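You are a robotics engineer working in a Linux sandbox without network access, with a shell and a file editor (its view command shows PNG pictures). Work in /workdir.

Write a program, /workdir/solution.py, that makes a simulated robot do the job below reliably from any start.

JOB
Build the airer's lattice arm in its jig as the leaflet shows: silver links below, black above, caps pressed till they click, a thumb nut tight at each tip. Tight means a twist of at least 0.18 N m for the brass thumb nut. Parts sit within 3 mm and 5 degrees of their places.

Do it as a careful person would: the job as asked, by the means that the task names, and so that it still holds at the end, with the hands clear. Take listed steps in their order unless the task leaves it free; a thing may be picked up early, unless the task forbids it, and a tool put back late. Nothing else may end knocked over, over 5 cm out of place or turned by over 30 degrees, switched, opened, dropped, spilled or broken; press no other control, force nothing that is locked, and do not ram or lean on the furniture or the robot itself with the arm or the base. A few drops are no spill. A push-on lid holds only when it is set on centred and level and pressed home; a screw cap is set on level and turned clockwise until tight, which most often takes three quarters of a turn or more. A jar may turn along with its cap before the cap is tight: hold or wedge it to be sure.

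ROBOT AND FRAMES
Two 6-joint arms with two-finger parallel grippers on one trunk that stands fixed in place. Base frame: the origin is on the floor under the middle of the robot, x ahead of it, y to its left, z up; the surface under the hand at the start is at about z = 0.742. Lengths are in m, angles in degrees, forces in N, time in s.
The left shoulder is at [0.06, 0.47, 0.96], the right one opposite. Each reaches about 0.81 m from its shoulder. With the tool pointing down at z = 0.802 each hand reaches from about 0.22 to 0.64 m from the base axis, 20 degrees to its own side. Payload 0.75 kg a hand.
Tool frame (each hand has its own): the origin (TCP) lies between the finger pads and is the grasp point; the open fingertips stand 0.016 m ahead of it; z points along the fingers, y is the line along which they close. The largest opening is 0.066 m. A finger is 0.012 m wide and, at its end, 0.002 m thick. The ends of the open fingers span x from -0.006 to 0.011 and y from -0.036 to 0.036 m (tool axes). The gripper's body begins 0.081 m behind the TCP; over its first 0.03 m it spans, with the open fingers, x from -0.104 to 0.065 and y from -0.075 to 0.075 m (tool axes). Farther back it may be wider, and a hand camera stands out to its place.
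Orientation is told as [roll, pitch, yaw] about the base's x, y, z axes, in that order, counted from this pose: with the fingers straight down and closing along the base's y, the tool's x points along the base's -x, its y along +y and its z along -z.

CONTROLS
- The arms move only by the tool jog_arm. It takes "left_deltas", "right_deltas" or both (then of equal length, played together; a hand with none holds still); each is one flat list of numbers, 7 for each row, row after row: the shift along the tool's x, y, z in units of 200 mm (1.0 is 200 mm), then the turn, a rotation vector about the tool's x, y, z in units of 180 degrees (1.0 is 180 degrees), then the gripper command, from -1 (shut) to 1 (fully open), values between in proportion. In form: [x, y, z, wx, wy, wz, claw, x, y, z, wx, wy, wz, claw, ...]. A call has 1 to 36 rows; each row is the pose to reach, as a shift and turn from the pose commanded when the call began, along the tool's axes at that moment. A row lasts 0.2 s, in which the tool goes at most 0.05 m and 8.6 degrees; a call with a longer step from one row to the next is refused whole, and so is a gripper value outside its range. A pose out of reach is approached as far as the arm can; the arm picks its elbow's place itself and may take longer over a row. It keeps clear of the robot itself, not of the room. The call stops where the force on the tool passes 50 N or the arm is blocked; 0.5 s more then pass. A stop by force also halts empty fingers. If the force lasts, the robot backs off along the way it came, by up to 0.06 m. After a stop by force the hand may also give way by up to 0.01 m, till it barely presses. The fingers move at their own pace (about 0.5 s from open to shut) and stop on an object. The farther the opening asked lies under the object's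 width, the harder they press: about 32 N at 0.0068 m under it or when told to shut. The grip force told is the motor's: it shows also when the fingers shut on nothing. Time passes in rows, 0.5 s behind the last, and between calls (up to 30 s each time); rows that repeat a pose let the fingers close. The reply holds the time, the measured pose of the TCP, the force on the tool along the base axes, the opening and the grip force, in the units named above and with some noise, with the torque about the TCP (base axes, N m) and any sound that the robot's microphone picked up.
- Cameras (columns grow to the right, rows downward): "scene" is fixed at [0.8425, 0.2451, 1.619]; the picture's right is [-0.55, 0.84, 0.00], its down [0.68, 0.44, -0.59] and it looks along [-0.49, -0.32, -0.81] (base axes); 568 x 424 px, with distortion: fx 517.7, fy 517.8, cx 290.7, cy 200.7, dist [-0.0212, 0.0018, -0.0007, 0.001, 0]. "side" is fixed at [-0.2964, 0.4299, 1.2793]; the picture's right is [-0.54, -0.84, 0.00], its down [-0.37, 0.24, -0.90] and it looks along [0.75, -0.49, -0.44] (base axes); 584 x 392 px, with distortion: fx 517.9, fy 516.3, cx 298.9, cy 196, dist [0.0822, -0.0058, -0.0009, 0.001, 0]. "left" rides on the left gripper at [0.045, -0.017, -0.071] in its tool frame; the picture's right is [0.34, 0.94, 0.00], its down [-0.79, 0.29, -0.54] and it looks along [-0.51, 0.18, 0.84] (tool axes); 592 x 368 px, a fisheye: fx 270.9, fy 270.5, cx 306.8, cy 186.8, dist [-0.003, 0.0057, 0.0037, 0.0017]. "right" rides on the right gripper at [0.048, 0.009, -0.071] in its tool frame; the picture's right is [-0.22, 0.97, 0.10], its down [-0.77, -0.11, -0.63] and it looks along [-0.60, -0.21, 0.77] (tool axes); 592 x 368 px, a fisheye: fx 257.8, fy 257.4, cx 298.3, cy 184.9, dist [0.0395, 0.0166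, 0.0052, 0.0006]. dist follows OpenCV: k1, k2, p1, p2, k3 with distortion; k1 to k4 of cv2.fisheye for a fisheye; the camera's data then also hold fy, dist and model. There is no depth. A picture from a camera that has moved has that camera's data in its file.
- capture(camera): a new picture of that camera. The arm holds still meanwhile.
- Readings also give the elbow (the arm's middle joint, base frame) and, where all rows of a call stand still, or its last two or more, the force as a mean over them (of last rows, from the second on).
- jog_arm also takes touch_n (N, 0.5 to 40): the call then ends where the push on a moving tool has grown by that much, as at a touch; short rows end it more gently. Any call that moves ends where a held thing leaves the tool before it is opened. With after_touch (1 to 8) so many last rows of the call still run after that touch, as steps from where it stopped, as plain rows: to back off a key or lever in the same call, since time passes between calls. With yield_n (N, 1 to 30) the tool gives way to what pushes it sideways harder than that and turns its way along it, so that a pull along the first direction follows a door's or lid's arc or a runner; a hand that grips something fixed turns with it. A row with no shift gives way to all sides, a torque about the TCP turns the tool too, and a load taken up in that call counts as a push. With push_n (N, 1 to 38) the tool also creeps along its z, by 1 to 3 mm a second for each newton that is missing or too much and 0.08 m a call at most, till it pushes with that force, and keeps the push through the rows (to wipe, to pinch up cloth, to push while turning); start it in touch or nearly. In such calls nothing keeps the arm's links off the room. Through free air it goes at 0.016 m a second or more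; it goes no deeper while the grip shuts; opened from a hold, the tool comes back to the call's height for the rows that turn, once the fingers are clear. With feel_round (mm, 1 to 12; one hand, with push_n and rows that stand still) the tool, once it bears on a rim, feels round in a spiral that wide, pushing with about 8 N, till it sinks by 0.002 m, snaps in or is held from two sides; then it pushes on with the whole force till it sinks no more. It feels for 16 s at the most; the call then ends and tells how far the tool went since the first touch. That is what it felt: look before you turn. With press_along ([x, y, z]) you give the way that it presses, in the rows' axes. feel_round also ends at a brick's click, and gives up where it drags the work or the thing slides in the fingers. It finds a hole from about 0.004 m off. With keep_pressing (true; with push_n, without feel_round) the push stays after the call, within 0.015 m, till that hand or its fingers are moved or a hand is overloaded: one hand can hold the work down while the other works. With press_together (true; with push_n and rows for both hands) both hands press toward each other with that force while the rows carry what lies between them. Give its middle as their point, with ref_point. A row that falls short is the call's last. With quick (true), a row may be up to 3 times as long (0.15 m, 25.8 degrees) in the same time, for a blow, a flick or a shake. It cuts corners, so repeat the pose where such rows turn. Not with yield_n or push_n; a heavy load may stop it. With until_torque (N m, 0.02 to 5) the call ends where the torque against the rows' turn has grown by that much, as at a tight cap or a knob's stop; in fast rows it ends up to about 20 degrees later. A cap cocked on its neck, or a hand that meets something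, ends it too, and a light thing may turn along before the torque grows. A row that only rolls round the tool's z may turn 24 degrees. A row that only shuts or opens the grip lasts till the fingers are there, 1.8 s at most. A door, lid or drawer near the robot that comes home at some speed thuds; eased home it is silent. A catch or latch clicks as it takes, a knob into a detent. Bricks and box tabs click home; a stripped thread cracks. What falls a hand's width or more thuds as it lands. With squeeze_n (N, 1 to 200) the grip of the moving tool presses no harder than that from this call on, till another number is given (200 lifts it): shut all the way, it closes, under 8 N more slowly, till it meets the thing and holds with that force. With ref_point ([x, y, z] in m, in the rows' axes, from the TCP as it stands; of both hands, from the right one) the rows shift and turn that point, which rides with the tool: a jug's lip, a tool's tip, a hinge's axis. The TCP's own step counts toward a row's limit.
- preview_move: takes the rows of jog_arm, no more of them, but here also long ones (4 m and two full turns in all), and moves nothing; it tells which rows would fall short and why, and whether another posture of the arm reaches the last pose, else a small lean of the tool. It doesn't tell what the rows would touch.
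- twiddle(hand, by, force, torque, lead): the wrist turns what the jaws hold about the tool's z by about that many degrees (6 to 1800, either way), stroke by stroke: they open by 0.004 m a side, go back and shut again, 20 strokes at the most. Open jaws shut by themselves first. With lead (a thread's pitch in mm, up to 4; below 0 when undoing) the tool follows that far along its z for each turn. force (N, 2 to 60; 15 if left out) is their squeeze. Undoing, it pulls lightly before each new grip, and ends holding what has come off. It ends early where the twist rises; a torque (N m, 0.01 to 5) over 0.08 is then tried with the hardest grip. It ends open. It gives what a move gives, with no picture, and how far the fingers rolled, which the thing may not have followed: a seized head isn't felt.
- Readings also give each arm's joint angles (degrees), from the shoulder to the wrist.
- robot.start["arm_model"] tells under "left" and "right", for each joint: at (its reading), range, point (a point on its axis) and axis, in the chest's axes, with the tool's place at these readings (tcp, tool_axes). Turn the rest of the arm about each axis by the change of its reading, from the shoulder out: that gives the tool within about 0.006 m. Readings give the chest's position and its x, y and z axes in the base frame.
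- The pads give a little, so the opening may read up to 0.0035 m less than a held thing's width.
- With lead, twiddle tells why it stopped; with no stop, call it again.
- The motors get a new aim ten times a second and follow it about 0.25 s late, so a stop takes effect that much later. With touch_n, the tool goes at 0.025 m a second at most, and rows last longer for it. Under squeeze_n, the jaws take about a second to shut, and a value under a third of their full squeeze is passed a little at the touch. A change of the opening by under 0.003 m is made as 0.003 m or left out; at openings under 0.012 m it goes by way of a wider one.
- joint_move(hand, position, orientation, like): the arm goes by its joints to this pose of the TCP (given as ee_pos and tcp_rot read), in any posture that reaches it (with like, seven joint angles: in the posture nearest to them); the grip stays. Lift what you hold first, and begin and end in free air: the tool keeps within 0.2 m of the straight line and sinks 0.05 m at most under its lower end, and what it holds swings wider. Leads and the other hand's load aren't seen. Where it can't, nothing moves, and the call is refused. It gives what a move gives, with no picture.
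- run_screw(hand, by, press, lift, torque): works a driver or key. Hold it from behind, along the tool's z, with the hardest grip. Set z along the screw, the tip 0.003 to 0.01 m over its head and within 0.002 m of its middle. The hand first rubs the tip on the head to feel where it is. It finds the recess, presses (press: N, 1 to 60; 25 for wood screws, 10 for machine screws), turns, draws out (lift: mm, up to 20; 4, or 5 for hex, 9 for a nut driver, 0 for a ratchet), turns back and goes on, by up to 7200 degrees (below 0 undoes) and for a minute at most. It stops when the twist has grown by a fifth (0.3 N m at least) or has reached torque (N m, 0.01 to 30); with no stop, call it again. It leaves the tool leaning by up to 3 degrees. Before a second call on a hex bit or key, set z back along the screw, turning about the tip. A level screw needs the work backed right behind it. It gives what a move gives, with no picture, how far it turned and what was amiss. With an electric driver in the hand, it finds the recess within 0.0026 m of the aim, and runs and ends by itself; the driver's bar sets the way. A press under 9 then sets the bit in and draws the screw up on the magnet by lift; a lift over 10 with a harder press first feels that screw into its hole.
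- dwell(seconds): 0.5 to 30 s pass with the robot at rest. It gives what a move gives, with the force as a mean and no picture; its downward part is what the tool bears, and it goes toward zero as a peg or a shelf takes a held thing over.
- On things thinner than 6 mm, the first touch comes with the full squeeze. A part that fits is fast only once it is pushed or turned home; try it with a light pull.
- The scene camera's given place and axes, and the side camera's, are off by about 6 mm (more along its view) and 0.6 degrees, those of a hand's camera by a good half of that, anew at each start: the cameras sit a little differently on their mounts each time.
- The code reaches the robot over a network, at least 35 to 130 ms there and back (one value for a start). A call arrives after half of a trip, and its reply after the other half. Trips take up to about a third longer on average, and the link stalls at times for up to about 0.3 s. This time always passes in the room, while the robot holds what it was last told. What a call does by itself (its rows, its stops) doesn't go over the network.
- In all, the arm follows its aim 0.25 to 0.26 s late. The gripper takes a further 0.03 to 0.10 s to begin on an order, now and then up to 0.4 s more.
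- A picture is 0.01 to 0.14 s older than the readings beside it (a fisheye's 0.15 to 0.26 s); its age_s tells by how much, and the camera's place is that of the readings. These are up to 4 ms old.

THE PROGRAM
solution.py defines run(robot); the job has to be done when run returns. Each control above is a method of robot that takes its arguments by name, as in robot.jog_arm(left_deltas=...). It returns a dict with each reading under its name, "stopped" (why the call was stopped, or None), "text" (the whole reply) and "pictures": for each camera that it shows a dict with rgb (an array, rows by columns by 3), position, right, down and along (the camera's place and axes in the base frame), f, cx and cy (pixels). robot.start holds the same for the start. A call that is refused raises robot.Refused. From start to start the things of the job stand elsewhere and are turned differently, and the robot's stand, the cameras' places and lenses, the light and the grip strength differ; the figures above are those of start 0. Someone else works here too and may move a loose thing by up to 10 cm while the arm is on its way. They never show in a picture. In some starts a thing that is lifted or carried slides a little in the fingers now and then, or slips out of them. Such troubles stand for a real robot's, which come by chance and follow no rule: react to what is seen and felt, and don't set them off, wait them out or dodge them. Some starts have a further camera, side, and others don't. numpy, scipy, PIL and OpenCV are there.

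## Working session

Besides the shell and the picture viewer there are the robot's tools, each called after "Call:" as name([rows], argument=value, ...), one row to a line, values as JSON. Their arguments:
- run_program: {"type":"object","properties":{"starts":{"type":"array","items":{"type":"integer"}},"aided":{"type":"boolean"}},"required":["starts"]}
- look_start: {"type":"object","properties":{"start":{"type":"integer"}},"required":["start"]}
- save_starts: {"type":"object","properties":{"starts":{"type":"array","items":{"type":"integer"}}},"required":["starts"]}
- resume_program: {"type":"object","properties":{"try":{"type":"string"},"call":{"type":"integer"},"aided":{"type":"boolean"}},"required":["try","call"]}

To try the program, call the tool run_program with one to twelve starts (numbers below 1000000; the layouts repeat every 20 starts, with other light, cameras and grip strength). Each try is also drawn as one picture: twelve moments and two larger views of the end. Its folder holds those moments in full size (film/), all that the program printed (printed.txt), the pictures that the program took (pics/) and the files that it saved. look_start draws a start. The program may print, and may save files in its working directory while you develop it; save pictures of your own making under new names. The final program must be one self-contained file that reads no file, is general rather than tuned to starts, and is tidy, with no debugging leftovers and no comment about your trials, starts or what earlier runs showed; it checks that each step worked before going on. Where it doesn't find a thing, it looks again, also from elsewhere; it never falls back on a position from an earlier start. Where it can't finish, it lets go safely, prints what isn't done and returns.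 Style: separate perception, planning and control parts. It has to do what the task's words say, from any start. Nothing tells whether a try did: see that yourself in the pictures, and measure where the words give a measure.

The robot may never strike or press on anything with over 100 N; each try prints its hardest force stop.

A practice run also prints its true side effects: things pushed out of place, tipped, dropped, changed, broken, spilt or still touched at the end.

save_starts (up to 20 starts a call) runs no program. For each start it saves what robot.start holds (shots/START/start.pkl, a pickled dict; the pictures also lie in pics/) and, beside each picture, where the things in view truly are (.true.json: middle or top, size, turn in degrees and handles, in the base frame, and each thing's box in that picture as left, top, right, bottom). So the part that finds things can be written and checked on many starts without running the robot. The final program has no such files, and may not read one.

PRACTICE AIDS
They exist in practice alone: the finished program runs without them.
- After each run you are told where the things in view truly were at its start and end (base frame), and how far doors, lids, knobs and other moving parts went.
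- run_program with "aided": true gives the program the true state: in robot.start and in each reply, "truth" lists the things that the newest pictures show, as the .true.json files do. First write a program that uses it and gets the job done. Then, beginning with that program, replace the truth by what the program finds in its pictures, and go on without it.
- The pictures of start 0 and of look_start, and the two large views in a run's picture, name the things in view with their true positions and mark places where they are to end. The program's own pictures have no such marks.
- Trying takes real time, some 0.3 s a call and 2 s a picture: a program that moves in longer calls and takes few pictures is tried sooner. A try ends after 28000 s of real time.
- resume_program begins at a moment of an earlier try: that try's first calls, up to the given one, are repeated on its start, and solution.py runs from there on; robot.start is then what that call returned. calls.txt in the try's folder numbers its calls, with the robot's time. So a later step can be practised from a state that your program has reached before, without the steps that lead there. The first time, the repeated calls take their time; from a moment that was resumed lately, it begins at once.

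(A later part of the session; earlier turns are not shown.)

```bash
cd /workdir && cat src/24_things.py; cat src/rec.py 2>/dev/null || cat rec.py; cat mk.sh lg.sh
```

```text
# =============================================================================
# Perception: the board and the things on it
# =============================================================================

class Board:
    """The wooden board under the jig, with the rails of its two racks."""

    USUAL = np.array([-0.165, 0.113, 0.4])
    THICKNESS = 11.2 * MM
    RAIL_HEIGHT = 13.7 * MM
    pose = Pose()

    def __init__(self, views, jig):
        self.jig, self.top = jig, JIG.ground * jig.scale
        self.table, self.rack = self.top - self.THICKNESS, self.top + self.RAIL_HEIGHT
        chosen = [(view, view.shows(self._edges(self.USUAL).points)) for view in views]
        fit = Fit(lambda x: [(view.picture, self._edges(self.USUAL + x)[shown].placed(view.into))
                             for view, shown in chosen if shown.any()], [8 * MM] * 3, (14, 6, 2))
        self.near, self.far, self.half = self.USUAL + fit.x
        self.rails = [Prism((0.85 * self.near, y), (0.36 * self.far, y), 3 * MM, self.top, self.rack)
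                      for y in self.half * np.array([-0.816, -0.713, 0.713, 0.816])]

    def _edges(self, sizes):
        near, far, half = sizes
        corners = np.c_[[far, near, near, far, far], [half, half, -half, -half, half], [self.top] * 5]
        return Edges.join([Edges.line(a, b, np.cross(unit(b - a), UP), -BLUE, 40)
                           for a, b in zip(corners, corners[1:])])

    def beyond(self, points):
        """How far points lie outside the board's edge."""
        x, y = points[..., 0], points[..., 1]
        return np.max([self.near - x, x - self.far, abs(y) - self.half], 0)

    def beyond_jig(self, points):
        return np.max(abs(points[..., :2]) - JIG.half[:2] * self.jig.scale, -1)

    def hides(self, points, eye, margin):
        share = (self.top - points[:, 2:]) / (eye[2] - points[:, 2:])
        return (points[:, 2] < self.top - 2 * MM) & (self.beyond(points + share * (eye - points)) < margin + MM)

    def level(self, points, margin=0):
        """The height of the jig's plate, the board or the table under the points."""
        return np.select([self.beyond_jig(points) < margin, self.beyond(points) < margin], [0.0, self.top], self.table)

    def wood(self, view):
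        """How the bare board looks in a view."""
        points = grid(np.arange(self.near, self.far, 0.008), np.arange(-self.half, self.half, 0.008), [self.top])
        points = points[(self.beyond_jig(points) > 0) & view.shows(points)]
        return np.median(view.looks(points), 0) if len(points) > 20 else qualities(np.array([135, 108, 73]))

    def likeness(self, shape, view):
        """A picture of how much the view's colours are the shape's; hidden parts are undecided."""
        like = shape.likeness(qualities(view.picture.rgb), self.wood(view))
        return np.float32(np.where(view.picture.usable, like, UNDECIDED))


UNDECIDED = 0.4


class Sighting:
    """A thing's pose fitted to views, starting from a guess and its doubt along the given axes."""

    def __init__(self, guess, views, screens, doubt, reaches=((8, 4), (3, 2)), axes=None):
        frame = Pose(guess.middle, axes)

        def pose(x):
            return frame @ Pose().nudged(x) @ frame.inverse() @ guess.pose

        self.thing, self.step, self.count, self.share = guess, np.zeros(6), 0, 0
        for stage in reaches:
            seen = [(view, edges) for view in views if len(edges := view.edges_of(self.thing, screens))]
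            if not seen:
                return
            fit = Fit(lambda x: [(view.picture, edges.placed(view.into @ pose(x), guess.scale))
                                 for view, edges in seen], doubt, stage, self.step)
            self.thing, self.step = Thing(guess.shape, pose(fit.x), guess.scale, [view for view, _ in seen]), fit.x
        self.count, self.share = fit.count, fit.share

    @property
    def score(self):
        return self.count * self.share ** 2


def glimpses(shape, view, board, level):
    """Scores and rough poses at which a view shows the shape's colour and size, the best first."""
    cell, scale = 2 * MM, board.jig.scale
    xs, ys = np.arange(-0.26, 0.14, cell), np.arange(-0.48, 0.48, cell)
    points = grid(xs, ys, [level + shape.height * scale / 2]).reshape(len(xs), len(ys), 3)
    like = sample(board.likeness(shape, view), view.pixels(points)) - UNDECIDED
    in_range = (unit(view.camera.p - points)[..., 2] > 0.55) & (board.beyond(points) < 0.06)
    reach = int((shape.joints[-1, 0] + shape.radius) * scale / cell) + 5
    offsets = grid(*[np.arange(-reach, reach + 1) * cell] * 2).reshape(2 * reach + 1, -1, 2)
    yaws = np.arange(0, 180 if shape.is_link else 1, 3) * DEG
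    scores = []
    for yaw in yaws:
        beyond = Thing(shape, Pose(R=rot_z(yaw)), scale).distance(offsets)
        inside, around = (np.float32(mask / mask.sum()) for mask in (beyond < -MM, abs(beyond - 5 * MM) < 3 * MM))
        scores.append(cv2.filter2D(like * in_range, -1, inside) - cv2.filter2D(np.maximum(like, 0), -1, around) * 0.8)
    off_board = 0.2 * shape.is_link * ramp(board.beyond(points), 0, 0.04)
    scores, turns = np.max(scores, 0) - off_board, yaws[np.argmax(scores, 0)]
    while scores.max() > 0.25:
        best = np.unravel_index(scores.argmax(), scores.shape)
        thing = Thing(shape, Pose(np.r_[points[best][:2], level], rot_z(turns[best])), scale, [view])
        yield scores.max(), thing
        scores[thing.distance(points) < 6 * MM] = 0


def along_sight(thing, level):
    """The thing on another level, where it looks the same in its first view."""
    ray = thing.middle - thing.views[0].camera.p
    return thing.at(thing.pose.shifted(ray * (level - thing.pose.p[2]) / ray[2]))


def on_its_colour(guess, views, board):
    """The thing moved, mainly along the first view's sight, to where all views show its colour."""
    maps = [cv2.GaussianBlur(board.likeness(guess.shape, view), (0, 0), 2) for view in views]
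    covariance = np.diag(spread(3, 3, 7 if guess.shape.is_link else 0.1, 3) ** 2)
    ray = unit(guess.middle - views[0].camera.p)
    covariance[:3, :3] += np.outer(ray, ray) * (15 * MM) ** 2
    step = seek(lambda points, _: sum(sample(like, view.pixels(points)).sum(-1) for like, view in zip(maps, views)),
                guess.core(), guess.middle, covariance)
    moved = guess.at(guess.pose.shifted(step[:3])).turned(rot(step[3:]))
    unrolled = rot_z(moved.pose.yaw) @ rot_y(-np.arcsin(moved.pose.R[2, 0]) * guess.shape.is_link)
    return moved.turned(unrolled @ moved.pose.R.T)


def stud_evidence(link, view):
    """How much brassier the top of the stud is than that of the pin."""
    tops = link.point([np.r_[pin.a, pin.high - depth * MM] for pin in link.shape.pins for depth in (1, 3, 5)])
    pin, stud = (view.looks(tops) @ BRASS).reshape(2, 3).mean(1)
    return (stud - pin) * view.shows(tops).all()


def bore_evidence(cap, view):
    """Positive if the end that faces the camera is the cap's foot and has a bore, or its top and has none."""
    facing = unit(view.camera.p - cap.middle) @ cap.pose.R[:, 2]
    centre = cap.shape.height * UP * (facing > 0)
    inner, ring = (cap.point(Edges.arc(centre, radius * MM, LIGHT, 12).points) for radius in (1, 4.8))
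    darkness = np.median(view.looks(ring) @ LIGHT) - np.min(view.looks(inner) @ LIGHT)
    return -facing * np.clip(darkness - 0.3, -0.3, 0.3) * (abs(facing) > 0.25 and view.shows(inner).all())


def right_way_round(thing):
    """The thing turned end over end if its views tell so."""
    if thing.shape.has_stud and sum(stud_evidence(thing, view) for view in thing.views) < 0:
        return thing.turned(rot(np.pi * thing.pose.R[:, 2]))
    if (thing.shape is CAP and sum(bore_evidence(thing, view) for view in thing.views) < 0
            or thing.shape is NUT and thing.pose.tilt > 90 * DEG):
        return thing.turned(rot(np.pi * thing.pose.R[:, 1]))
    return thing


def pinched(thing, tool):
    """The thing in the tool's frame once the fingers have centred it and lined it up."""
    pose = tool.inverse() @ thing.pose
    point = pose.inverse()(Fingers.PAD) * [thing.shape.is_link, 0, 0] + thing.shape.height * thing.scale / 2 * UP
    across = pose.R[:, 1] * np.sign(pose.R[1, 1])
    lined_up = rot(np.cross(across, (0, 1, 0))) @ pose.R
    return thing.at(Pose(pose(point) * [1, 0, 1], lined_up) @ Pose(-point))


def in_hand(held, view, just_taken):
    """The held thing in the tool's frame as a view shows it.

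    Shutting fingers may push it along the ground, and later it may slide any way between the pads.
    """
    tool = view.tool
    guess = held.at(tool @ held.pose)
    doubt = spread(0.3, 0.05, 0.05, 0.3) + just_taken * np.array([2 * MM, 0, 0, 0, 0, 0])
    kept = Sighting(guess, [view], (), doubt, ((8, 4), (3, 2)) if just_taken else ((2.5, 2),), rot_z(tool.yaw))
    slide = np.r_[np.array([3, 0.2, 3]) * MM, np.array([0.1, 6, 0.2]) * DEG]
    slid = Sighting(guess, [view], (), slide, ((12, 6), (4, 2)), axes=tool.R)
    dbg('track', kept.count, round(kept.share, 2), kept.step[:3] * 1e3, '| slid', slid.count, round(slid.share, 2), slid.step[:3] * 1e3, slid.step[3:] / DEG, 'SLID' * bool(slid.score > 1.6 * kept.score))
    best = slid if slid.score > 1.6 * kept.score else kept
    return held.at(tool.inverse() @ best.thing.pose)


class Bench:
    """What is known of the kit: which things lie loose, and which sit in the arm."""

    KIT = {LONG_SILVER: 2, SHORT_SILVER: 2, LONG_BLACK: 2, SHORT_BLACK: 2, CAP: 8, NUT: 2}

    def __init__(self, board):
        self.board, self.loose, self.fitted = board, [], {}

    @property
    def things(self):
        return [*self.loose, *self.fitted.values()]

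    def others(self, thing):
        return [other for other in self.things if other is not thing]

    def screens(self, thing=None):
        """All that may hide a thing from a camera."""
        return [self.board, *self.others(thing)]

    def missing(self, shape):
        return self.KIT[shape] - sum(thing.shape is shape for thing in self.things)

    def is_buried(self, thing):
        cores = np.concatenate([other.core() for other in self.things])
        return np.any((thing.distance(cores) < 0) & (thing.local(cores)[:, 2] > thing.shape.height))

    def forget(self, thing):
        self.loose = [other for other in self.loose if other is not thing]
        self.fitted = {step: other for step, other in self.fitted.items() if other is not thing}

    def leads(self, shape, view):
        """Where a view shows the shape's colour apart from the known things."""
        return glimpses(shape, view.without(self.things), self.board,
                        self.board.rack if shape.is_link else self.board.top)

    def colour_share(self, thing, view):
        """How much of the thing's colour a view shows in its place."""
        like = self.board.likeness(thing.shape, view.without(self.others(thing)))
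        return sample(like, view.pixels(thing.core())).mean()

    def note_level_things(self, shape, views):
        """Notes the things that the first view shows lying level on the rack, the board or the table."""
        for _, lead in itertools.islice(self.leads(shape, views[0]), self.missing(shape) + 2):
            if not self.missing(shape):
                return
            guesses = [lead] if shape.is_link else [
                guess for guess in (lead, along_sight(lead, self.board.table))
                if abs(self.board.level(guess.middle + grid([-3 * MM, 3 * MM], [0], [0])) - guess.bottom).min() < MM]
            sightings = [Sighting(guess, views, self.screens(), spread(4, 1 if shape.is_link else 0.4, 0.1, 4))
                         for guess in guesses]
            best = max(sightings, key=lambda sighting: sighting.score, default=None)
            dbg('lead', shape.name, ps(lead.pose), round(_, 2), [(s.count, round(s.share, 2), len(s.thing.views), ps(s.thing.pose)) for s in sightings])
            if best and best.share > 0.78 and best.count > 15 and self.colour_share(best.thing, views[0]) > 0.6:
                self.loose.append(right_way_round(best.thing))

    def identify(self, guess, views):
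        """Notes the thing near the guess, however it lies, if close views show it."""
        shape, screens = guess.shape, self.screens()
        rough = on_its_colour(guess, [view.without(self.things) for view in views], self.board)
        if shape.is_link:
            sightings = [Sighting(start, views, screens, spread(2, 3, 3, 2) * [1, 1, 1, 3, 1, 1], axes=start.pose.R)
                         for start in (guess, rough)]
        else:
            turns = grid([0], [0]), grid(np.arange(0, 360, 40), [50]), grid(np.arange(0, 180, 30), [90])
            sightings = [Sighting(rough.turned(rot_z(azimuth) @ rot_y(tilt)), views, screens, spread(2, 2, 12, 12),
                                  ((5, 3), (3,), (2,))) for azimuth, tilt in np.concatenate(turns) * DEG]
        best = max(sightings, key=lambda sighting: sighting.score)
        level = self._levelled(best.thing, views)
        dbg('identify', shape.name, [(s.count, round(s.share, 2), ps(s.thing.pose)) for s in (sightings[0], best, level)])
        upright_cap = shape is CAP and np.sin(best.thing.pose.tilt) < 0.5
        if upright_cap or level.score > (0.85 if shape.is_link else 0.7) * best.score:
            best = level
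        colour = np.mean([self.colour_share(best.thing, view) for view in views])
        dbg('  colour', round(colour, 2), ps(right_way_round(best.thing).pose))
        if best.share > 0.5 and best.count > 30 and colour > 0.45:
            self.loose.append(right_way_round(best.thing))

    def _levelled(self, thing, views):
        """A sighting of the thing as lying level, and on the ground if that is near."""
        level = thing.turned(rot_z(thing.pose.yaw) @ thing.pose.R.T)
        drop = level.bottom - self.board.level(level.middle)
        grounded = abs(drop) < 3 * MM
        return Sighting(level.at(level.pose.raised(-drop * grounded)), views, self.screens(),
                        spread(1, 0.4 if grounded else 2, 0.1, 1), ((3, 2),))

    def confirm(self, thing, view):
        """Whether a new view shows the thing as it was; its pose is then made to agree with that view."""
        screens = self.screens(thing)
        in_all = Sighting(thing, thing.views + [view], screens, spread(1, 0.3, 0.2, 1), ((4, 2), (2,))).thing
        in_last = Sighting(in_all, [view], screens, spread(1.5, 0.05, 0.05, 1), ((6, 3), (2,)))
        dbg('confirm', thing.shape.name, in_last.count, round(in_last.share, 2), (in_all.pose.p - thing.pose.p) * 1e3, in_last.step[:3] * 1e3, in_last.step[3:] / DEG, round(self.colour_share(thing, view), 2))
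        if in_last.share < 0.45 or self.colour_share(thing, view) < 0.35:
            self.forget(thing)
            return False
        found = in_all.at(in_last.thing.pose)
        thing.pose, thing.views = right_way_round(found).pose, found.views
        return thing.pose is found.pose

    def seated(self, goal, views):
        """The link in its seat as the views show it, or None if they don't."""
        free = Sighting(goal, views, self.screens(), spread(1.5, 1.5, 1, 1.5))
        level = Sighting(goal, views, self.screens(), spread(1.5, 0.1, 0.05, 1.5))
        dbg('SEATED', *[(s.count, round(s.share, 2), s.step[:3] * 1e3, s.step[3:] / DEG) for s in (free, level)])
        if free.share > 0.55 and free.thing.sits_in(goal) and right_way_round(level.thing) is level.thing:
            return level.thing
        return None

    def review(self, view):
        """Forgets the loose things and the links that a view should show and doesn't."""
        for thing in self.loose + [link for link in self.fitted.values() if link.shape.is_link]:
            in_view = unit(view.camera.p - thing.middle)[2] > 0.55 and view.shows(thing.core()).any()
            if in_view and self.colour_share(thing, view) < 0.2:
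                dbg('GONE', thing.shape.name, ps(thing.pose), thing in self.fitted.values())
                self.forget(thing)



# ---- dev recorder ----
import pickle as _pk, time as _tm, traceback as _tb
np.set_printoptions(precision=2,legacy='1.25',suppress=True,linewidth=200)
_OUT=open('dev.txt','w')
def dbg(*a):
    print(f'[{len(Rec.log)-1}]',*a,file=_OUT,flush=True)
    if a[0]=='!!! TROUBLE': print(len(Rec.log)-1,*a[1:])
class Rec:
    log=[]
    def __init__(s,robot): s.r=robot; s.start=robot.start; s.Refused=robot.Refused; s.log.append(('start',{},robot.start))
    def __getattr__(s,name):
        def call(**k):
            try: r=getattr(s.r,name)(**k)
            except s.r.Refused as e: dbg('REFUSED',name,e); raise
            s.log.append((name,k,r))
            extra=[l for l in r['text'].split('\n') if not l.startswith(('time_s','left_','right_','chest','taken')) and 'joints allow' not in l]
            if extra or r['stopped']: dbg('TEXT',name,extra,r['stopped'])
            return r
        return call
_run=run
def run(robot):
    try: _run(Rec(robot))
    except Exception: dbg(_tb.format_exc()); print(_tb.format_exc()[-600:])
    finally: dbg('cpu',_tm.process_time()); _pk.dump(Rec.log,open('log.pkl','wb')); _pk.dump(_KEEP,open('keep.pkl','wb'))
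def ps(p): return '(%.1f %.1f %.1f y%.1f t%.1f)'%(*(p.p*1e3),p.yaw/DEG,p.tilt/DEG)
_KEEP={}
def _raw(t): return t and (t.shape.name,t.pose.p,t.pose.R,t.scale)
def keep(rig,v,things,held):
    C=rig.cameras[rig.side]; d=rig.calibration.tool(rig.side,rig.hand.joints).step_to(v.tool)
    dbg('look',rig.side,C.saw_jig,C.fit.count,round(C.fit.share,2),d[:3]*1e3,d[3:]/DEG)
    _KEEP[len(Rec.log)-1]=dict(cam=(v.camera.p,v.camera.R),tool=(v.tool.p,v.tool.R),things=[_raw(t) for t in things],held=_raw(held),usable=np.packbits(v.picture.usable),white=v.picture.white)
class _P(_pk.Pickler):
    def persistent_id(s,o):
        if isinstance(o,Rec): return 'robot'
        if o is s.refused: return 'refused'
        if isinstance(o,type) and globals().get(o.__name__) is o: return o.__name__
        if isinstance(o,np.ndarray) and o.size>1e5:
            if id(o) not in _BIG: _BIG[id(o)]=(len(_BIG),o); np.savez_compressed(f'big{len(_BIG)-1}.npz',a=np.clip(o+.5*(o.dtype!=np.uint8),0,255).astype(np.uint8))
            return ('big',_BIG[id(o)][0],str(o.dtype))
        for n in('JIG','CAP','NUT','LONG_SILVER','SHORT_SILVER','LONG_BLACK','SHORT_BLACK'):
            if o is globals()[n]: return n
_BIG={}
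def snapshot(J):
    with open(f'snap{len(Rec.log)-1}.pkl','wb') as f: p=_P(f); p.refused=J.troubles[1]; p.dump(J)
    dbg('SNAP',len(J.bench.fitted))
def restore(robot,path):
    class U(_pk.Unpickler):
        def persistent_load(s,n):
            if isinstance(n,tuple): return np.load(path[:path.rindex('/')]+f'/big{n[1]}.npz')['a'].astype(n[2])
            return robot if n=='robot' else robot.Refused if n=='refused' else globals()[n]
    return U(open(path,'rb')).load()
if globals().get('SNAP'):
    def _run(robot):
        J=restore(robot,SNAP); del LEAFLET[len(J.bench.fitted)+STEPS:]
        try: J.go_on()
        finally: J.withdraw()
#!/bin/bash
# mk.sh dev [SNAP STEPS] | mk.sh final
if [ "$1" = final ]; then
  cat src/*.py | grep -v -E '^\s*dbg\(|# dbg$' | cat -s | python -c "
import sys,re
s=sys.stdin.read()
s=re.sub(r'\n\n(?=(class |def |# ====.*\n# [A-Z]))','\n\n\n',s)
s=re.sub(r'(\n    [^\n]*\n)\n(?=[A-Za-z#])(?!class |def )',lambda m:m.group(1)+'\n\n',s)
open('solution.py','w').write(s)"
else (cat src/*.py; echo "SNAP='$2'; STEPS=${3:-99}"; cat rec.py) > solution.py; fi
python -c "import ast;ast.parse(open('solution.py').read())"
#!/bin/bash
# lg.sh RUN FROM TO [exclude-regex]
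awk -F'[][]' -v a=$2 -v b=$3 '$2>=a && $2<=b' runs/$1/dev.txt | grep -v -E "${4:-settle}" | cut -c1-${W:-190}
```

```bash
cd /workdir && cat src/12_shapes.py; cat dev.py
```

```text
class Prism:
    """An upright solid: all within radius of the segment a-b, from low to high."""

    def __init__(self, a, b, radius, low, high):
        self.a, self.b = np.array(a[:2], float), np.array(b[:2], float)
        self.radius, self.low, self.high = radius, low, high

    def hides(self, points, eye, margin):
        """Whether the solid, grown by margin, lies between the points and the eye."""
        rise = np.maximum(eye[2] - points[:, 2], 1e-6)
        enter = np.maximum((self.low - margin - points[:, 2]) / rise, 0)
        leave = (self.high + margin - points[:, 2]) / rise
        shares = np.linspace(enter, leave, 7)[..., None]
        path = points[:, :2] + shares * (eye[:2] - points[:, :2])
        return (leave > enter) & (segment_distance(path, self.a, self.b).min(0) < self.radius + margin)

    def rim(self, contrast, spacing=2 * MM):
        """The outline of the top face."""
        a, b = np.r_[self.a, self.high], np.r_[self.b, self.high]
        count = int(np.pi * self.radius / spacing) + 2
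        if norm(b - a) == 0:
            return Edges.arc(a, self.radius, contrast, 2 * count)
        side = np.cross(UP, unit(b - a))
        first = np.arctan2(side[1], side[0])
        return Edges.join(
            [Edges.arc(a, self.radius, contrast, count, first, np.pi),
             Edges.arc(b, self.radius, contrast, count, first + np.pi, np.pi)]
            + [Edges.line(a + self.radius * out, b + self.radius * out, out, contrast,
                          int(norm(b - a) / spacing / 1.5)) for out in (side, -side)])

    def silhouette(self, eye, contrast, spacing=2 * MM):
        """The outline as it is seen from the eye."""
        rim = self.rim(contrast, spacing)
        facing = np.sum(rim.outward * (eye - rim.points), -1) > 0
        top = rim[facing != (eye[2] > self.high)]
        foot = rim[facing != (eye[2] < self.low)].placed(Pose((0, 0, self.low - self.high)))
        return Edges.join([top, foot] + self.flanks(eye, contrast, spacing))

    def flanks(self, eye, contrast, spacing=2 * MM):
        """The two upright lines that bound a cylinder as it is seen from the eye."""
        toward = eye[:2] - self.a
        if norm(self.b - self.a) > 0 or norm(toward) < 2 * self.radius:
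            return []
        slant = norm(toward) / norm(eye - np.r_[self.a, self.high])
        lines = []
        for sign in (1, -1):
            angle = np.arctan2(toward[1], toward[0]) + sign * np.arccos(self.radius / norm(toward))
            out = rot_z(angle)[:, 0]
            foot = np.r_[self.a, 0] + self.radius * out
            lines.append(Edges.line(foot + self.low * UP, foot + self.high * UP, out, contrast,
                                    int((self.high - self.low) * slant / spacing) + 1))
        return lines


def cylinder(centre, radius, low, high):
    return Prism(centre, centre, radius, low, high)


# The kit's sizes are given at scale 1; its true scale is measured with the jig.
PITCH = 75 * MM
SPLAY = 40 * DEG

# Crossings of the lattice as (across, along), link by link in the leaflet's
# order.  A short link's second crossing is a tip of the arm.
SILVER_SEATS = [((-1, 0), (0, -1), (1, -2)), ((-1, 2), (0, 1), (1, 0)), ((-1, -2), (0, -3)), ((1, 2), (0, 3))]
BLACK_SEATS = [((-1, 0), (0, 1), (1, 2)), ((-1, -2), (0, -1), (1, 0)), ((-1, 2), (0, 3)), ((1, -2), (0, -3))]
TIPS = [(0, 3), (0, -3)]
PIVOTS = [crossing for seat in SILVER_SEATS for crossing in seat if crossing not in TIPS]


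def node(crossing):
    """Where a crossing lies in the jig's frame."""
    return PITCH * np.array([crossing[0] * np.sin(SPLAY), crossing[1] * np.cos(SPLAY), 0])


def spans(seats):
    return [(node(a), node(b)) for seat in seats for a, b in zip(seat, seat[1:])]


class JigShape:
    """The blue plate.  Its frame has x away from the robot and y along the arm."""

    name = "jig"
    half = np.array([68.9, 195.15, 0]) * MM
    foot = -4.05 * MM
    ground = -6.3 * MM
    seat = 13.7 * MM
    socket_top = 12.9 * MM
    stripe_top = 1.26 * MM

    def __init__(self):
        sockets = [node(crossing) for crossing in PIVOTS + TIPS]
        self.posts = [cylinder((a + b) / 2, 3.6 * MM, 0, 16.8 * MM) for a, b in spans(BLACK_SEATS)]
        self.solids = [cylinder(centre, 9.35 * MM, 0, self.socket_top) for centre in sockets] + self.posts
        self.stripes = [Prism(a, b, 4.11 * MM, 0, self.stripe_top) for a, b in spans(SILVER_SEATS)]
        self.marks = [Edges.arc(centre + self.socket_top * UP, 6.1 * MM, -LIGHT, 16) for centre in sockets]
        for a, b in spans(SILVER_SEATS):
            inset, side = 11 * MM * unit(b - a), np.cross(UP, unit(b - a))
            for out in (side, -side):
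                shift = 4.11 * MM * out + self.stripe_top * UP
                self.marks.append(Edges.line(a + inset + shift, b - inset + shift, out, -BLUE, 12))

    def edges(self, eye):
        corners = self.half * [(1, 1, 0), (-1, 1, 0), (-1, -1, 0), (1, -1, 0), (1, 1, 0)]
        lines = []
        for a, b in zip(corners, corners[1:]):
            out = unit(a + b)
            drop = self.foot * UP * (out @ (eye - a) > 0)
            lines.append(Edges.line(a + drop, b + drop, out, BLUE, int(norm(b - a) / (4 * MM))))
        return Edges.join(lines + self.marks)


class LinkShape:
    """A flat link along x, with its underside at z = 0."""

    is_link = True

    def __init__(self, name, joints):
        self.name = name
        self.joints = PITCH * np.outer(np.arange(joints) - (joints - 1) / 2, [1, 0, 0])
        self.body = Prism(self.joints[0], self.joints[-1], self.radius, 0, self.height)
        self.solids = [self.body]
        self.symmetries = [0, np.pi]


class SilverLink(LinkShape):
    """A link with pins above and their heads below; a short one has its brass stud at +x."""

    radius = 8.0 * MM
    height = 3.0 * MM
    washer_top = 4.0 * MM
    pin_top = 18.6 * MM
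    stud_top = 21.2 * MM
    foot = -5.2 * MM
    slack = 2.3 * MM

    def __init__(self, name, joints):
        super().__init__(name, joints)
        self.has_stud = joints == 2
        tops = [self.pin_top, self.stud_top] if self.has_stud else [self.pin_top] * joints
        self.pins = [cylinder(joint, 3.1 * MM, self.washer_top, top) for joint, top in zip(self.joints, tops)]
        self.solids += self.pins
        if self.has_stud:
            self.symmetries = [0]

    def edges(self, eye):
        washers = Edges.join([Edges.arc(joint + self.washer_top * UP, 6 * MM, -LIGHT, 24) for joint in self.joints])
        far_rims = washers[np.sum(washers.outward * unit(eye - washers.points), -1) < 0.1]
        return Edges.join([self.body.rim(GREY + 0.6 * LIGHT, 1.5 * MM), far_rims])

    @staticmethod
    def likeness(looks, wood):
        return ramp(looks @ GREY, -0.27, -0.12) * ramp((looks - wood) @ LIGHT, -0.45, -0.2)


class BlackLink(LinkShape):
    radius = 7.9 * MM
    height = 4.0 * MM
    hole = 3.6 * MM
    foot = 0.0
    slack = 4 * MM
    has_stud = False

    def edges(self, eye):
        contrast = 0.7 * (GREY - LIGHT)
        holes = Edges.join([Edges.arc(joint + self.height * UP, self.hole, -contrast, 16) for joint in self.joints])
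        sight = unit(eye - holes.points)
        near_rims = holes[(np.sum(holes.outward * sight, -1) > -0.05) & (sight[:, 2] > 0.68)]
        return Edges.join([self.body.silhouette(eye, contrast, 1.5 * MM), near_rims])

    @staticmethod
    def likeness(looks, wood):
        return ramp(looks @ GREY, -0.3, -0.15) * ramp((looks - wood) @ LIGHT, 0, -0.3)


class RoundShape:
    """A cap or nut, standing on z = 0 as it is fitted."""

    foot = 0.0
    is_link = has_stud = False
    joints = np.zeros((1, 3))
    symmetries = np.arange(0, 360, 15) * DEG

    def __init__(self):
        self.body = cylinder((0, 0), self.radius, 0, self.height)
        self.solids = [self.body]


class CapShape(RoundShape):
    name = "cap"
    radius = 7.3 * MM
    height = 12.4 * MM
    slack = 5 * MM

    def edges(self, eye):
        return self.body.silhouette(eye, RED, 1.2 * MM)

    @staticmethod
    def likeness(looks, wood):
        return ramp((looks - wood) @ RED, 0.35, 0.75)


class NutShape(RoundShape):
    name = "thumb nut"
    radius = 12.35 * MM
    height = 11.9 * MM
    hole = 2.9 * MM
    slack = 10 * MM
    lead = 1 * MM

    def edges(self, eye):
        """Only the face counts, since the side mirrors whatever is near."""
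        face = self.height * UP * (eye[2] > self.height / 2)
        rim = Edges.arc(face, self.radius, BRASS, 54)
        far_rim = rim[np.sum(rim.outward * unit(eye - rim.points), -1) < 0.1]
        return Edges.join([far_rim, Edges.arc(face, self.hole, -LIGHT, 24)])

    @staticmethod
    def likeness(looks, wood):
        return ramp((looks - wood) @ BRASS, 0.12, 0.35)


JIG, CAP, NUT = JigShape(), CapShape(), NutShape()
LONG_SILVER, SHORT_SILVER = SilverLink("long silver link", 3), SilverLink("short silver link", 2)
LONG_BLACK, SHORT_BLACK = BlackLink("long black link", 3), BlackLink("short black link", 2)


class Fingers:
    """The fingers in the tool's frame, from points (x, distance behind the pad, z) in mm."""

    END = 15.6 * MM
    FRONT = 8.35 * MM
    PAD = np.array([3.5, 0, 11.4]) * MM
    BODY = grid(np.linspace(-104, 65, 8), np.linspace(-75, 75, 7), [-81]) * MM
    BLADE = [(8.4, 0, 15.6), (8.4, 2.2, 15.6), (-1.4, 0, 15.6), (-1.4, 2.2, 15.6), (16, 3.5, -22),
             (16, 18, -22), (-31, 8, -68), (-31, 35, -68), (10, 8, -68), (10, 35, -68)]
    KNUCKLE = [(16, 4, -22), (16, 22, -22), (21, 5, -32), (21, 24, -32), (20, 6, -44),
               (20, 30, -44), (12, 8, -68), (12, 40, -68), (0, 8, -68), (0, 40, -68)]

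    ENVELOPE = np.concatenate([np.linspace(a, b, 6) * [1, sign, 1] * MM for sign in (1, -1) for a, b in (
        ((10, 36, 16), (28, 60, -45)), ((28, 60, -45), (28, 60, -100)), ((-6, 36, 16), (-31, 60, -70)),
        ((66, 25, -75), (66, 25, -110)), ((-36, 0, 16), (36, 0, 16)))])

    @staticmethod
    def points(points, sign, opening):
        return (np.array(points) * MM + [0, opening / 2, 0]) * [1, sign, 1]

    @classmethod
    def edges(cls, opening):
        lines = []
        for sign in (1, -1):
            for a, b, out, count in (((8.35, 2.2, 15.6), (14.7, 15.3, -15.5), (1, sign, 0), 20),
                                     ((7.3, 0, 15.6), (-0.4, 0, 15.6), (0, -sign, 1), 12),
                                     ((-1.4, 0, 15.6), (-17.5, 4.4, -29.5), (0, -sign, 0), 25)):
                lines.append(Edges.line(*cls.points([a, b], sign, opening), out, -LIGHT, count))
        return Edges.join(lines)

    @classmethod
    def outline(cls, opening):
        """Points along the corners of both blades, from the tips up."""
        tips, roots = np.array(cls.BLADE[:4]), [(16, 3.5, -22), (16, 18, -22), (-15, 3.5, -22), (-15, 18, -22)]
        points = np.concatenate([tips + share * (roots - tips) for share in (0, 0.1, 0.2, 0.4, 0.7, 1)])
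        points = np.r_[points, (tips[:2] + tips[2:]) / 2]
        return np.concatenate([cls.points(points, sign, opening) for sign in (1, -1)])

    @classmethod
    def hulls(cls, opening):
        for sign, corners in itertools.product((1, -1), (cls.BLADE, cls.KNUCKLE)):
            pairs = itertools.combinations(cls.points(corners, sign, opening), 2)
            yield np.concatenate([np.linspace(a, b, 6) for a, b in pairs])


class Thing:
    """A shape at a pose, at the kit's scale, and the views that showed it there."""

    def __init__(self, shape, pose, scale, views=()):
        self.shape, self.pose, self.scale, self.views = shape, pose, scale, list(views)

    def at(self, pose):
        return Thing(self.shape, pose, self.scale, self.views)

    def turned(self, turn):
        """The thing turned about its middle, by a turn that is given in the outer frame."""
        return self.at(Pose(self.middle, turn) @ self.pose.shifted(-self.middle))

    def alikes(self):
        """The thing in all poses that make no difference to it."""
        return [self.at(self.pose @ Pose(R=rot_z(turn))) for turn in self.shape.symmetries]

    def point(self, local):
        return self.pose(np.asarray(local) * self.scale)

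    def local(self, points):
        return self.pose.inverse()(points) / self.scale

    @property
    def middle(self):
        return self.point(self.shape.height / 2 * UP)

    @property
    def joints(self):
        return self.point(self.shape.joints)

    @property
    def width(self):
        return 2 * self.shape.radius * self.scale

    @property
    def bottom(self):
        """The height of the thing's lowest point."""
        ends = self.point([joint + z * UP for joint in self.shape.joints for z in (self.shape.foot, self.shape.height)])
        return ends[:, 2].min() - self.width / 2 * np.sin(self.pose.tilt)

    def core(self):
        """Points that are spread through the thing, a little inside its outline."""
        rim = self.shape.body.rim(GREY, (7 if self.shape.is_link else 4) * MM)
        return self.point(rim.points - 0.3 * self.shape.radius * rim.outward - self.shape.height / 2 * UP)

    def distance(self, points):
        """How far the points are from the thing's outline, seen from above."""
        a, b = self.point(self.shape.joints[[0, -1]] + self.shape.height / 2 * UP)[:, :2]
        return segment_distance(points[..., :2], a, b) - self.shape.radius * self.scale

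    def sits_in(self, place):
        """Whether the thing is down in a place, but for its shape's slack."""
        return self.pose.tilt < 15 * DEG and any(
            norm(apart[:, :2]).max() < 3 * MM and abs(apart[:, 2]).max() < self.shape.slack
            for apart in (alike.joints - place.joints for alike in self.alikes()))

    def solids(self):
        """Upright solids that enclose the thing."""
        solids = []
        for solid in self.shape.solids:
            ends = self.point([np.r_[end, z] for end in (solid.a, solid.b) for z in (solid.low, solid.high)])
            radius = solid.radius * self.scale
            solids.append(Prism(ends[0], ends[-1], radius, ends[:, 2].min(),
                                ends[:, 2].max() + radius * np.sin(self.pose.tilt)))
        return solids

    def hides(self, points, eye, margin):
        points, eye = self.local(points), self.local(eye)
        return np.any([solid.hides(points, eye, margin) for solid in self.shape.solids], 0)


class ArmModel:
    """An arm's nominal kinematics: waist, shoulder, elbow, forearm roll, wrist pitch and roll."""

    def __init__(self, side, start):
        model = start["arm_model"][side]
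        shoulder, elbow, wrist = np.array(model["point"])[[1, 3, 5]]
        self.side = side
        self.signs = np.array([-1, 1, 1, -1, 1, -1]) if side == "left" else np.ones(6)
        self.shoulder = start["chest position"] + shoulder
        self.upper, self.fore, self.hand = norm(np.diff([shoulder, elbow, wrist, model["tcp"]], axis=0))
        self.bend = np.arccos((elbow - shoulder)[2] / self.upper) - model["at"][1] * DEG

    def frames(self, q):
        """The tool's pose, and a point on each joint's axis and that axis."""
        waist = rot_z(q[0])
        elbow = self.shoulder + self.upper * (waist @ rot_y(q[1] + self.bend))[:, 2]
        fore = waist @ rot_y(q[1] + q[2]) @ rot_z(q[3])
        wrist = elbow + self.fore * fore[:, 2]
        tool = fore @ rot_y(q[4]) @ rot_z(q[5])
        points = [self.shoulder, self.shoulder, elbow, wrist, wrist, wrist]
        axes = [UP, waist[:, 1], waist[:, 1], fore[:, 2], fore[:, 1], tool[:, 2]]
        return Pose(wrist + self.hand * tool[:, 2], tool), points, axes

    def pose(self, q):
        return self.frames(q)[0]

    def rates(self, q, focus=(0, 0, 0)):
        """Shift of a point of the tool, and the tool's turn, for a turn of each joint."""
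        tool, points, axes = self.frames(q)
        return np.r_[np.cross(axes, tool(focus) - np.array(points)).T, np.array(axes).T]

    def joints(self, tool):
        """The joint angles for a pose; one that is out of reach gives a straight arm."""
        wrist = tool((0, 0, -self.hand)) - self.shoulder
        cosine = (wrist @ wrist - self.upper ** 2 - self.fore ** 2) / (2 * self.upper * self.fore)
        elbow = np.arccos(np.clip(cosine, -1, 1))
        waist = np.arctan2(wrist[1], wrist[0])
        shoulder = np.arctan2(norm(wrist[:2]), wrist[2]) - np.arctan2(
            self.fore * np.sin(elbow), self.upper + self.fore * np.cos(elbow))
        rest = (rot_z(waist) @ rot_y(shoulder + elbow)).T @ tool.R
        return np.array([waist, shoulder - self.bend, elbow + self.bend, np.arctan2(rest[1, 2], rest[0, 2]),
                         np.arccos(np.clip(rest[2, 2], -1, 1)), np.arctan2(rest[2, 1], -rest[2, 0])])

    def read_pose(self, reply):
        turn = Rotation.from_euler("xyz", reply[self.side + "_tcp_rot"], degrees=True).as_matrix()
        return Pose(reply[self.side + "_ee_pos"], turn @ rot_y(np.pi))

    def read_joints(self, reply):
        """The told joint angles, made finer with the told pose."""
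        q = np.delete(reply[self.side + "_joint angles"], 2) * DEG * self.signs
        weight = np.repeat([7.0, 1.0], 3)
        rates = weight[:, None] * self.rates(q)
        miss = weight * self.pose(q).step_to(self.read_pose(reply))
        return q + np.linalg.solve(rates.T @ rates + np.eye(6), rates.T @ miss)


import glob,pickle,sys,json,os
for _f in sorted(glob.glob('/workdir/src/*.py')): exec(compile(open(_f).read(),_f,'exec'))
np.set_printoptions(precision=2,legacy='1.25',suppress=True,linewidth=200)
def start(i): return pickle.load(open(f'/workdir/shots/{i}/start.pkl','rb'))
def truth(i):
    T={}
    for f in glob.glob(f'/workdir/shots/{i}/pics/*.true.json'):
        for t in json.load(open(f))['things']: T[(t['name'],tuple(t['centre']))]=t
    return list(T.values())
def readpose(r,side): return Pose(r[side+'_ee_pos'],Rotation.from_euler('xyz',r[side+'_tcp_rot'],degrees=True).as_matrix()@np.diag([-1.,1,-1]))
def draw(pic,edges_list,s=2,box=None,g=.7,agrees=None):
    im=(255*(np.clip(pic.rgb[:,:,::-1],0,255)/255.)**g).astype(np.uint8)
    im[pic.usable==0]=im[pic.usable==0]*.6+np.array([40,0,40])
    x0,y0,x1,y1=[int(v) for v in (box if box is not None else (0,0,im.shape[1],im.shape[0]))]
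    im=cv2.warpAffine(im,np.array([[s,0,(.5-x0)*s-.5],[0,s,(.5-y0)*s-.5]],float),(int((x1-x0)*s),int((y1-y0)*s)),flags=cv2.INTER_CUBIC)
    for k,e in enumerate(edges_list):
        uv=(pic.project(e.points if hasattr(e,'points') else e)-[x0,y0]+.5)*s-.5
        for j,(u,v) in enumerate(uv):
            col=[(0,255,0),(0,255,255),(255,0,255),(255,255,0)][k%4]
            if agrees is not None and k==0 and not agrees[j]: col=(0,0,255)
            if abs(u)<5000 and abs(v)<5000: cv2.circle(im,(int(u*16),int(v*16)),14,col,-1,cv2.LINE_AA,4)
    return im
def mont(ims,n,out='/workdir/v/a.png'):
    ims=list(ims); h=max(i.shape[0] for i in ims); w=max(i.shape[1] for i in ims)
    ims=[np.pad(i,((0,h-i.shape[0]),(0,w-i.shape[1]),(0,0))) for i in ims]
    while len(ims)%n: ims.append(ims[0]*0)
    cv2.imwrite(out,np.vstack([np.hstack(ims[i:i+n]) for i in range(0,len(ims),n)]))
def load(run): return pickle.load(open(f'/workdir/runs/{run}/log.pkl','rb'))
def replay_views(run,upto=None):
    """calibration and views (dict call index -> view) of a logged run"""
    L=load(run); st=L[0][2]
    fixed=[View(p,p.told) for p in (Picture(st['pictures'][c]) for c in('scene','side') if c in st['pictures'])]
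    cal=Calibration({s:ArmModel(s,st) for s in SIDES}); cal.rough_jig=find_jig(fixed,.757)
    C={s:HandCamera(s,st,cal) for s in SIDES}; items=[(s,s,st['pictures'][s],st) for s in SIDES]; last=st
    for i,(n,k,r) in enumerate(L[:upto]):
        if n=='capture':
            if k['camera'] in SIDES: items.append((i,k['camera'],r['pictures'][k['camera']],last))
        elif 'left_ee_pos' in r: last=r
    V={}
    for rep in range(2):
        for i,s,d,r in (items[:14] if rep==0 else items):
            V[i]=C[s].view(d,cal.arms[s].read_joints(r),r[s+'_gripper_width'],()); V[i].side=s; V[i].saw=C[s].saw_jig
    return cal,V,L
def ortho(view,frame,x0,x1,y0,y1,z,cell=.001):
    xs=np.arange(x1,x0,-cell); ys=np.arange(y1,y0,-cell); P=frame(grid(xs,ys,[z]).reshape(len(xs),len(ys),3))
    px=view.pixels(P); im=sample(view.picture.rgb,px)*view.picture.shows(px)[...,None]
    return (255*(np.clip(im[:,:,::-1],0,255)/255.)**.7).astype(np.uint8).copy()
SV=(1,2,3,4,5,11,12,13,15,35)
def survey(i):
    cal,V,T=pickle.load(open(f'/workdir/sv/{i}.pkl','rb'))
    for v in V: v.picture.rgb=v.picture.rgb.astype(np.float32)
    return cal,V,T
def tthings(cal,T):
    out=[]
    for t in T:
        sh={'long silver link':LONG_SILVER,'short silver link':SHORT_SILVER,'long black link':LONG_BLACK,'short black link':SHORT_BLACK,'red pivot cap':CAP,'brass thumb nut':NUT}.get(t['name'])
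        if sh: 
            th=Thing(sh,cal.base()@Pose(np.r_[t['centre'][:2],t['foot_top_z'][0]-sh.foot*cal.scale],rot_z(t['yaw']*DEG)),cal.scale); th.t=t; out.append(th)
    return out
def commands(L,side):
    """per call: (index, commanded joints, measured joints, reply)"""
    A=ArmModel(side,L[0][2]); cmd=None; out=[]
    for i,(n,k,r) in enumerate(L):
        if n=='joint_move' and k['hand']==side: cmd=readpose({side+'_ee_pos':k['position'],side+'_tcp_rot':k['orientation']},side)
        elif n=='jog_arm' and side+'_deltas' in k and cmd:
            d=np.array(k[side+'_deltas'][-7:]); cmd=cmd@Pose(d[:3]*.2,rot(d[3:6]*np.pi))
            if r['stopped'] or len(k)>1+('squeeze_n' in k): cmd=None; continue
        else:
            if k.get('hand')==side: cmd=None
            continue
        out.append((i,A.joints(cmd),A.read_joints(r),r))
    return A,out
VERBOSE=[]
def dbg(*a):
    if VERBOSE: print(*a)
SH={s.name:s for s in(CAP,NUT,LONG_SILVER,SHORT_SILVER,LONG_BLACK,SHORT_BLACK)}
def ps(p): return '(%.1f %.1f %.1f y%.1f t%.1f)'%(*(p.p*1e3),p.yaw/DEG,p.tilt/DEG)
class Run:
    def __init__(s,run): s.L=load(run); s.K=pickle.load(open(f'/workdir/runs/{run}/keep.pkl','rb'))
    def __getitem__(s,i):
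        k=s.K[i]; n,kw,r=s.L[i]; p=Picture(r['pictures'][kw['camera']],k['white']); p.usable=np.unpackbits(k['usable'])[:p.usable.size].reshape(p.usable.shape)
        v=View(p,Pose(*k['cam']),Pose(*k['tool'])); T=lambda t:t and Thing(SH[t[0]],Pose(t[1],t[2]),t[3])
        v.things=[T(t) for t in k['things']]; v.held=T(k['held']); v.side=kw['camera']; return v
def show(R,ids,n=3,s=1,zoom=None,marks=True):
    ims=[]
    for i in ids:
        v=R[i]; ts=v.things+([v.held.at(v.tool@v.held.pose)] if v.held else [])
        E=[v.edges_of(t,[k for k in ts if k is not t]).placed(v.into@t.pose,t.scale) for t in ts] if marks else []
        c=v.pixels(v.tool([[.01,0,.012]]))[0]; box=zoom and (c[0]-zoom[0]/2,c[1]-zoom[1]/2,c[0]+zoom[0]/2,c[1]+zoom[1]/2)
        im=draw(v.picture,[Edges.join(E)] if E else [],s,box); cv2.putText(im,str(i),(2,14),0,.5,(0,255,255)); ims.append(im)
    mont(ims,n)
def zoom(v,pt,w=120,h=110,s=3.5,E=(),g=.7):
    c=v.pixels(np.array([pt]))[0]; return draw(v.picture,E,s,(c[0]-w/2,c[1]-h/2,c[0]+w/2,c[1]+h/2),g)
def snap(run,n=None):
    """the Job of a snapshot (latest if n is None)"""
    ns=sorted(int(f.split('snap')[1][:-4]) for f in glob.glob(f'/workdir/runs/{run}/snap*.pkl')); n=max(k for k in ns if n is None or k<=n)
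    class U(pickle.Unpickler):
        def persistent_load(s,k):
            if isinstance(k,tuple): return np.load(f'/workdir/runs/{run}/big{k[1]}.npz')['a'].astype(k[2])
            return None if k in('robot','refused') else globals()[k]
    return U(open(f'/workdir/runs/{run}/snap{n}.pkl','rb')).load()
```

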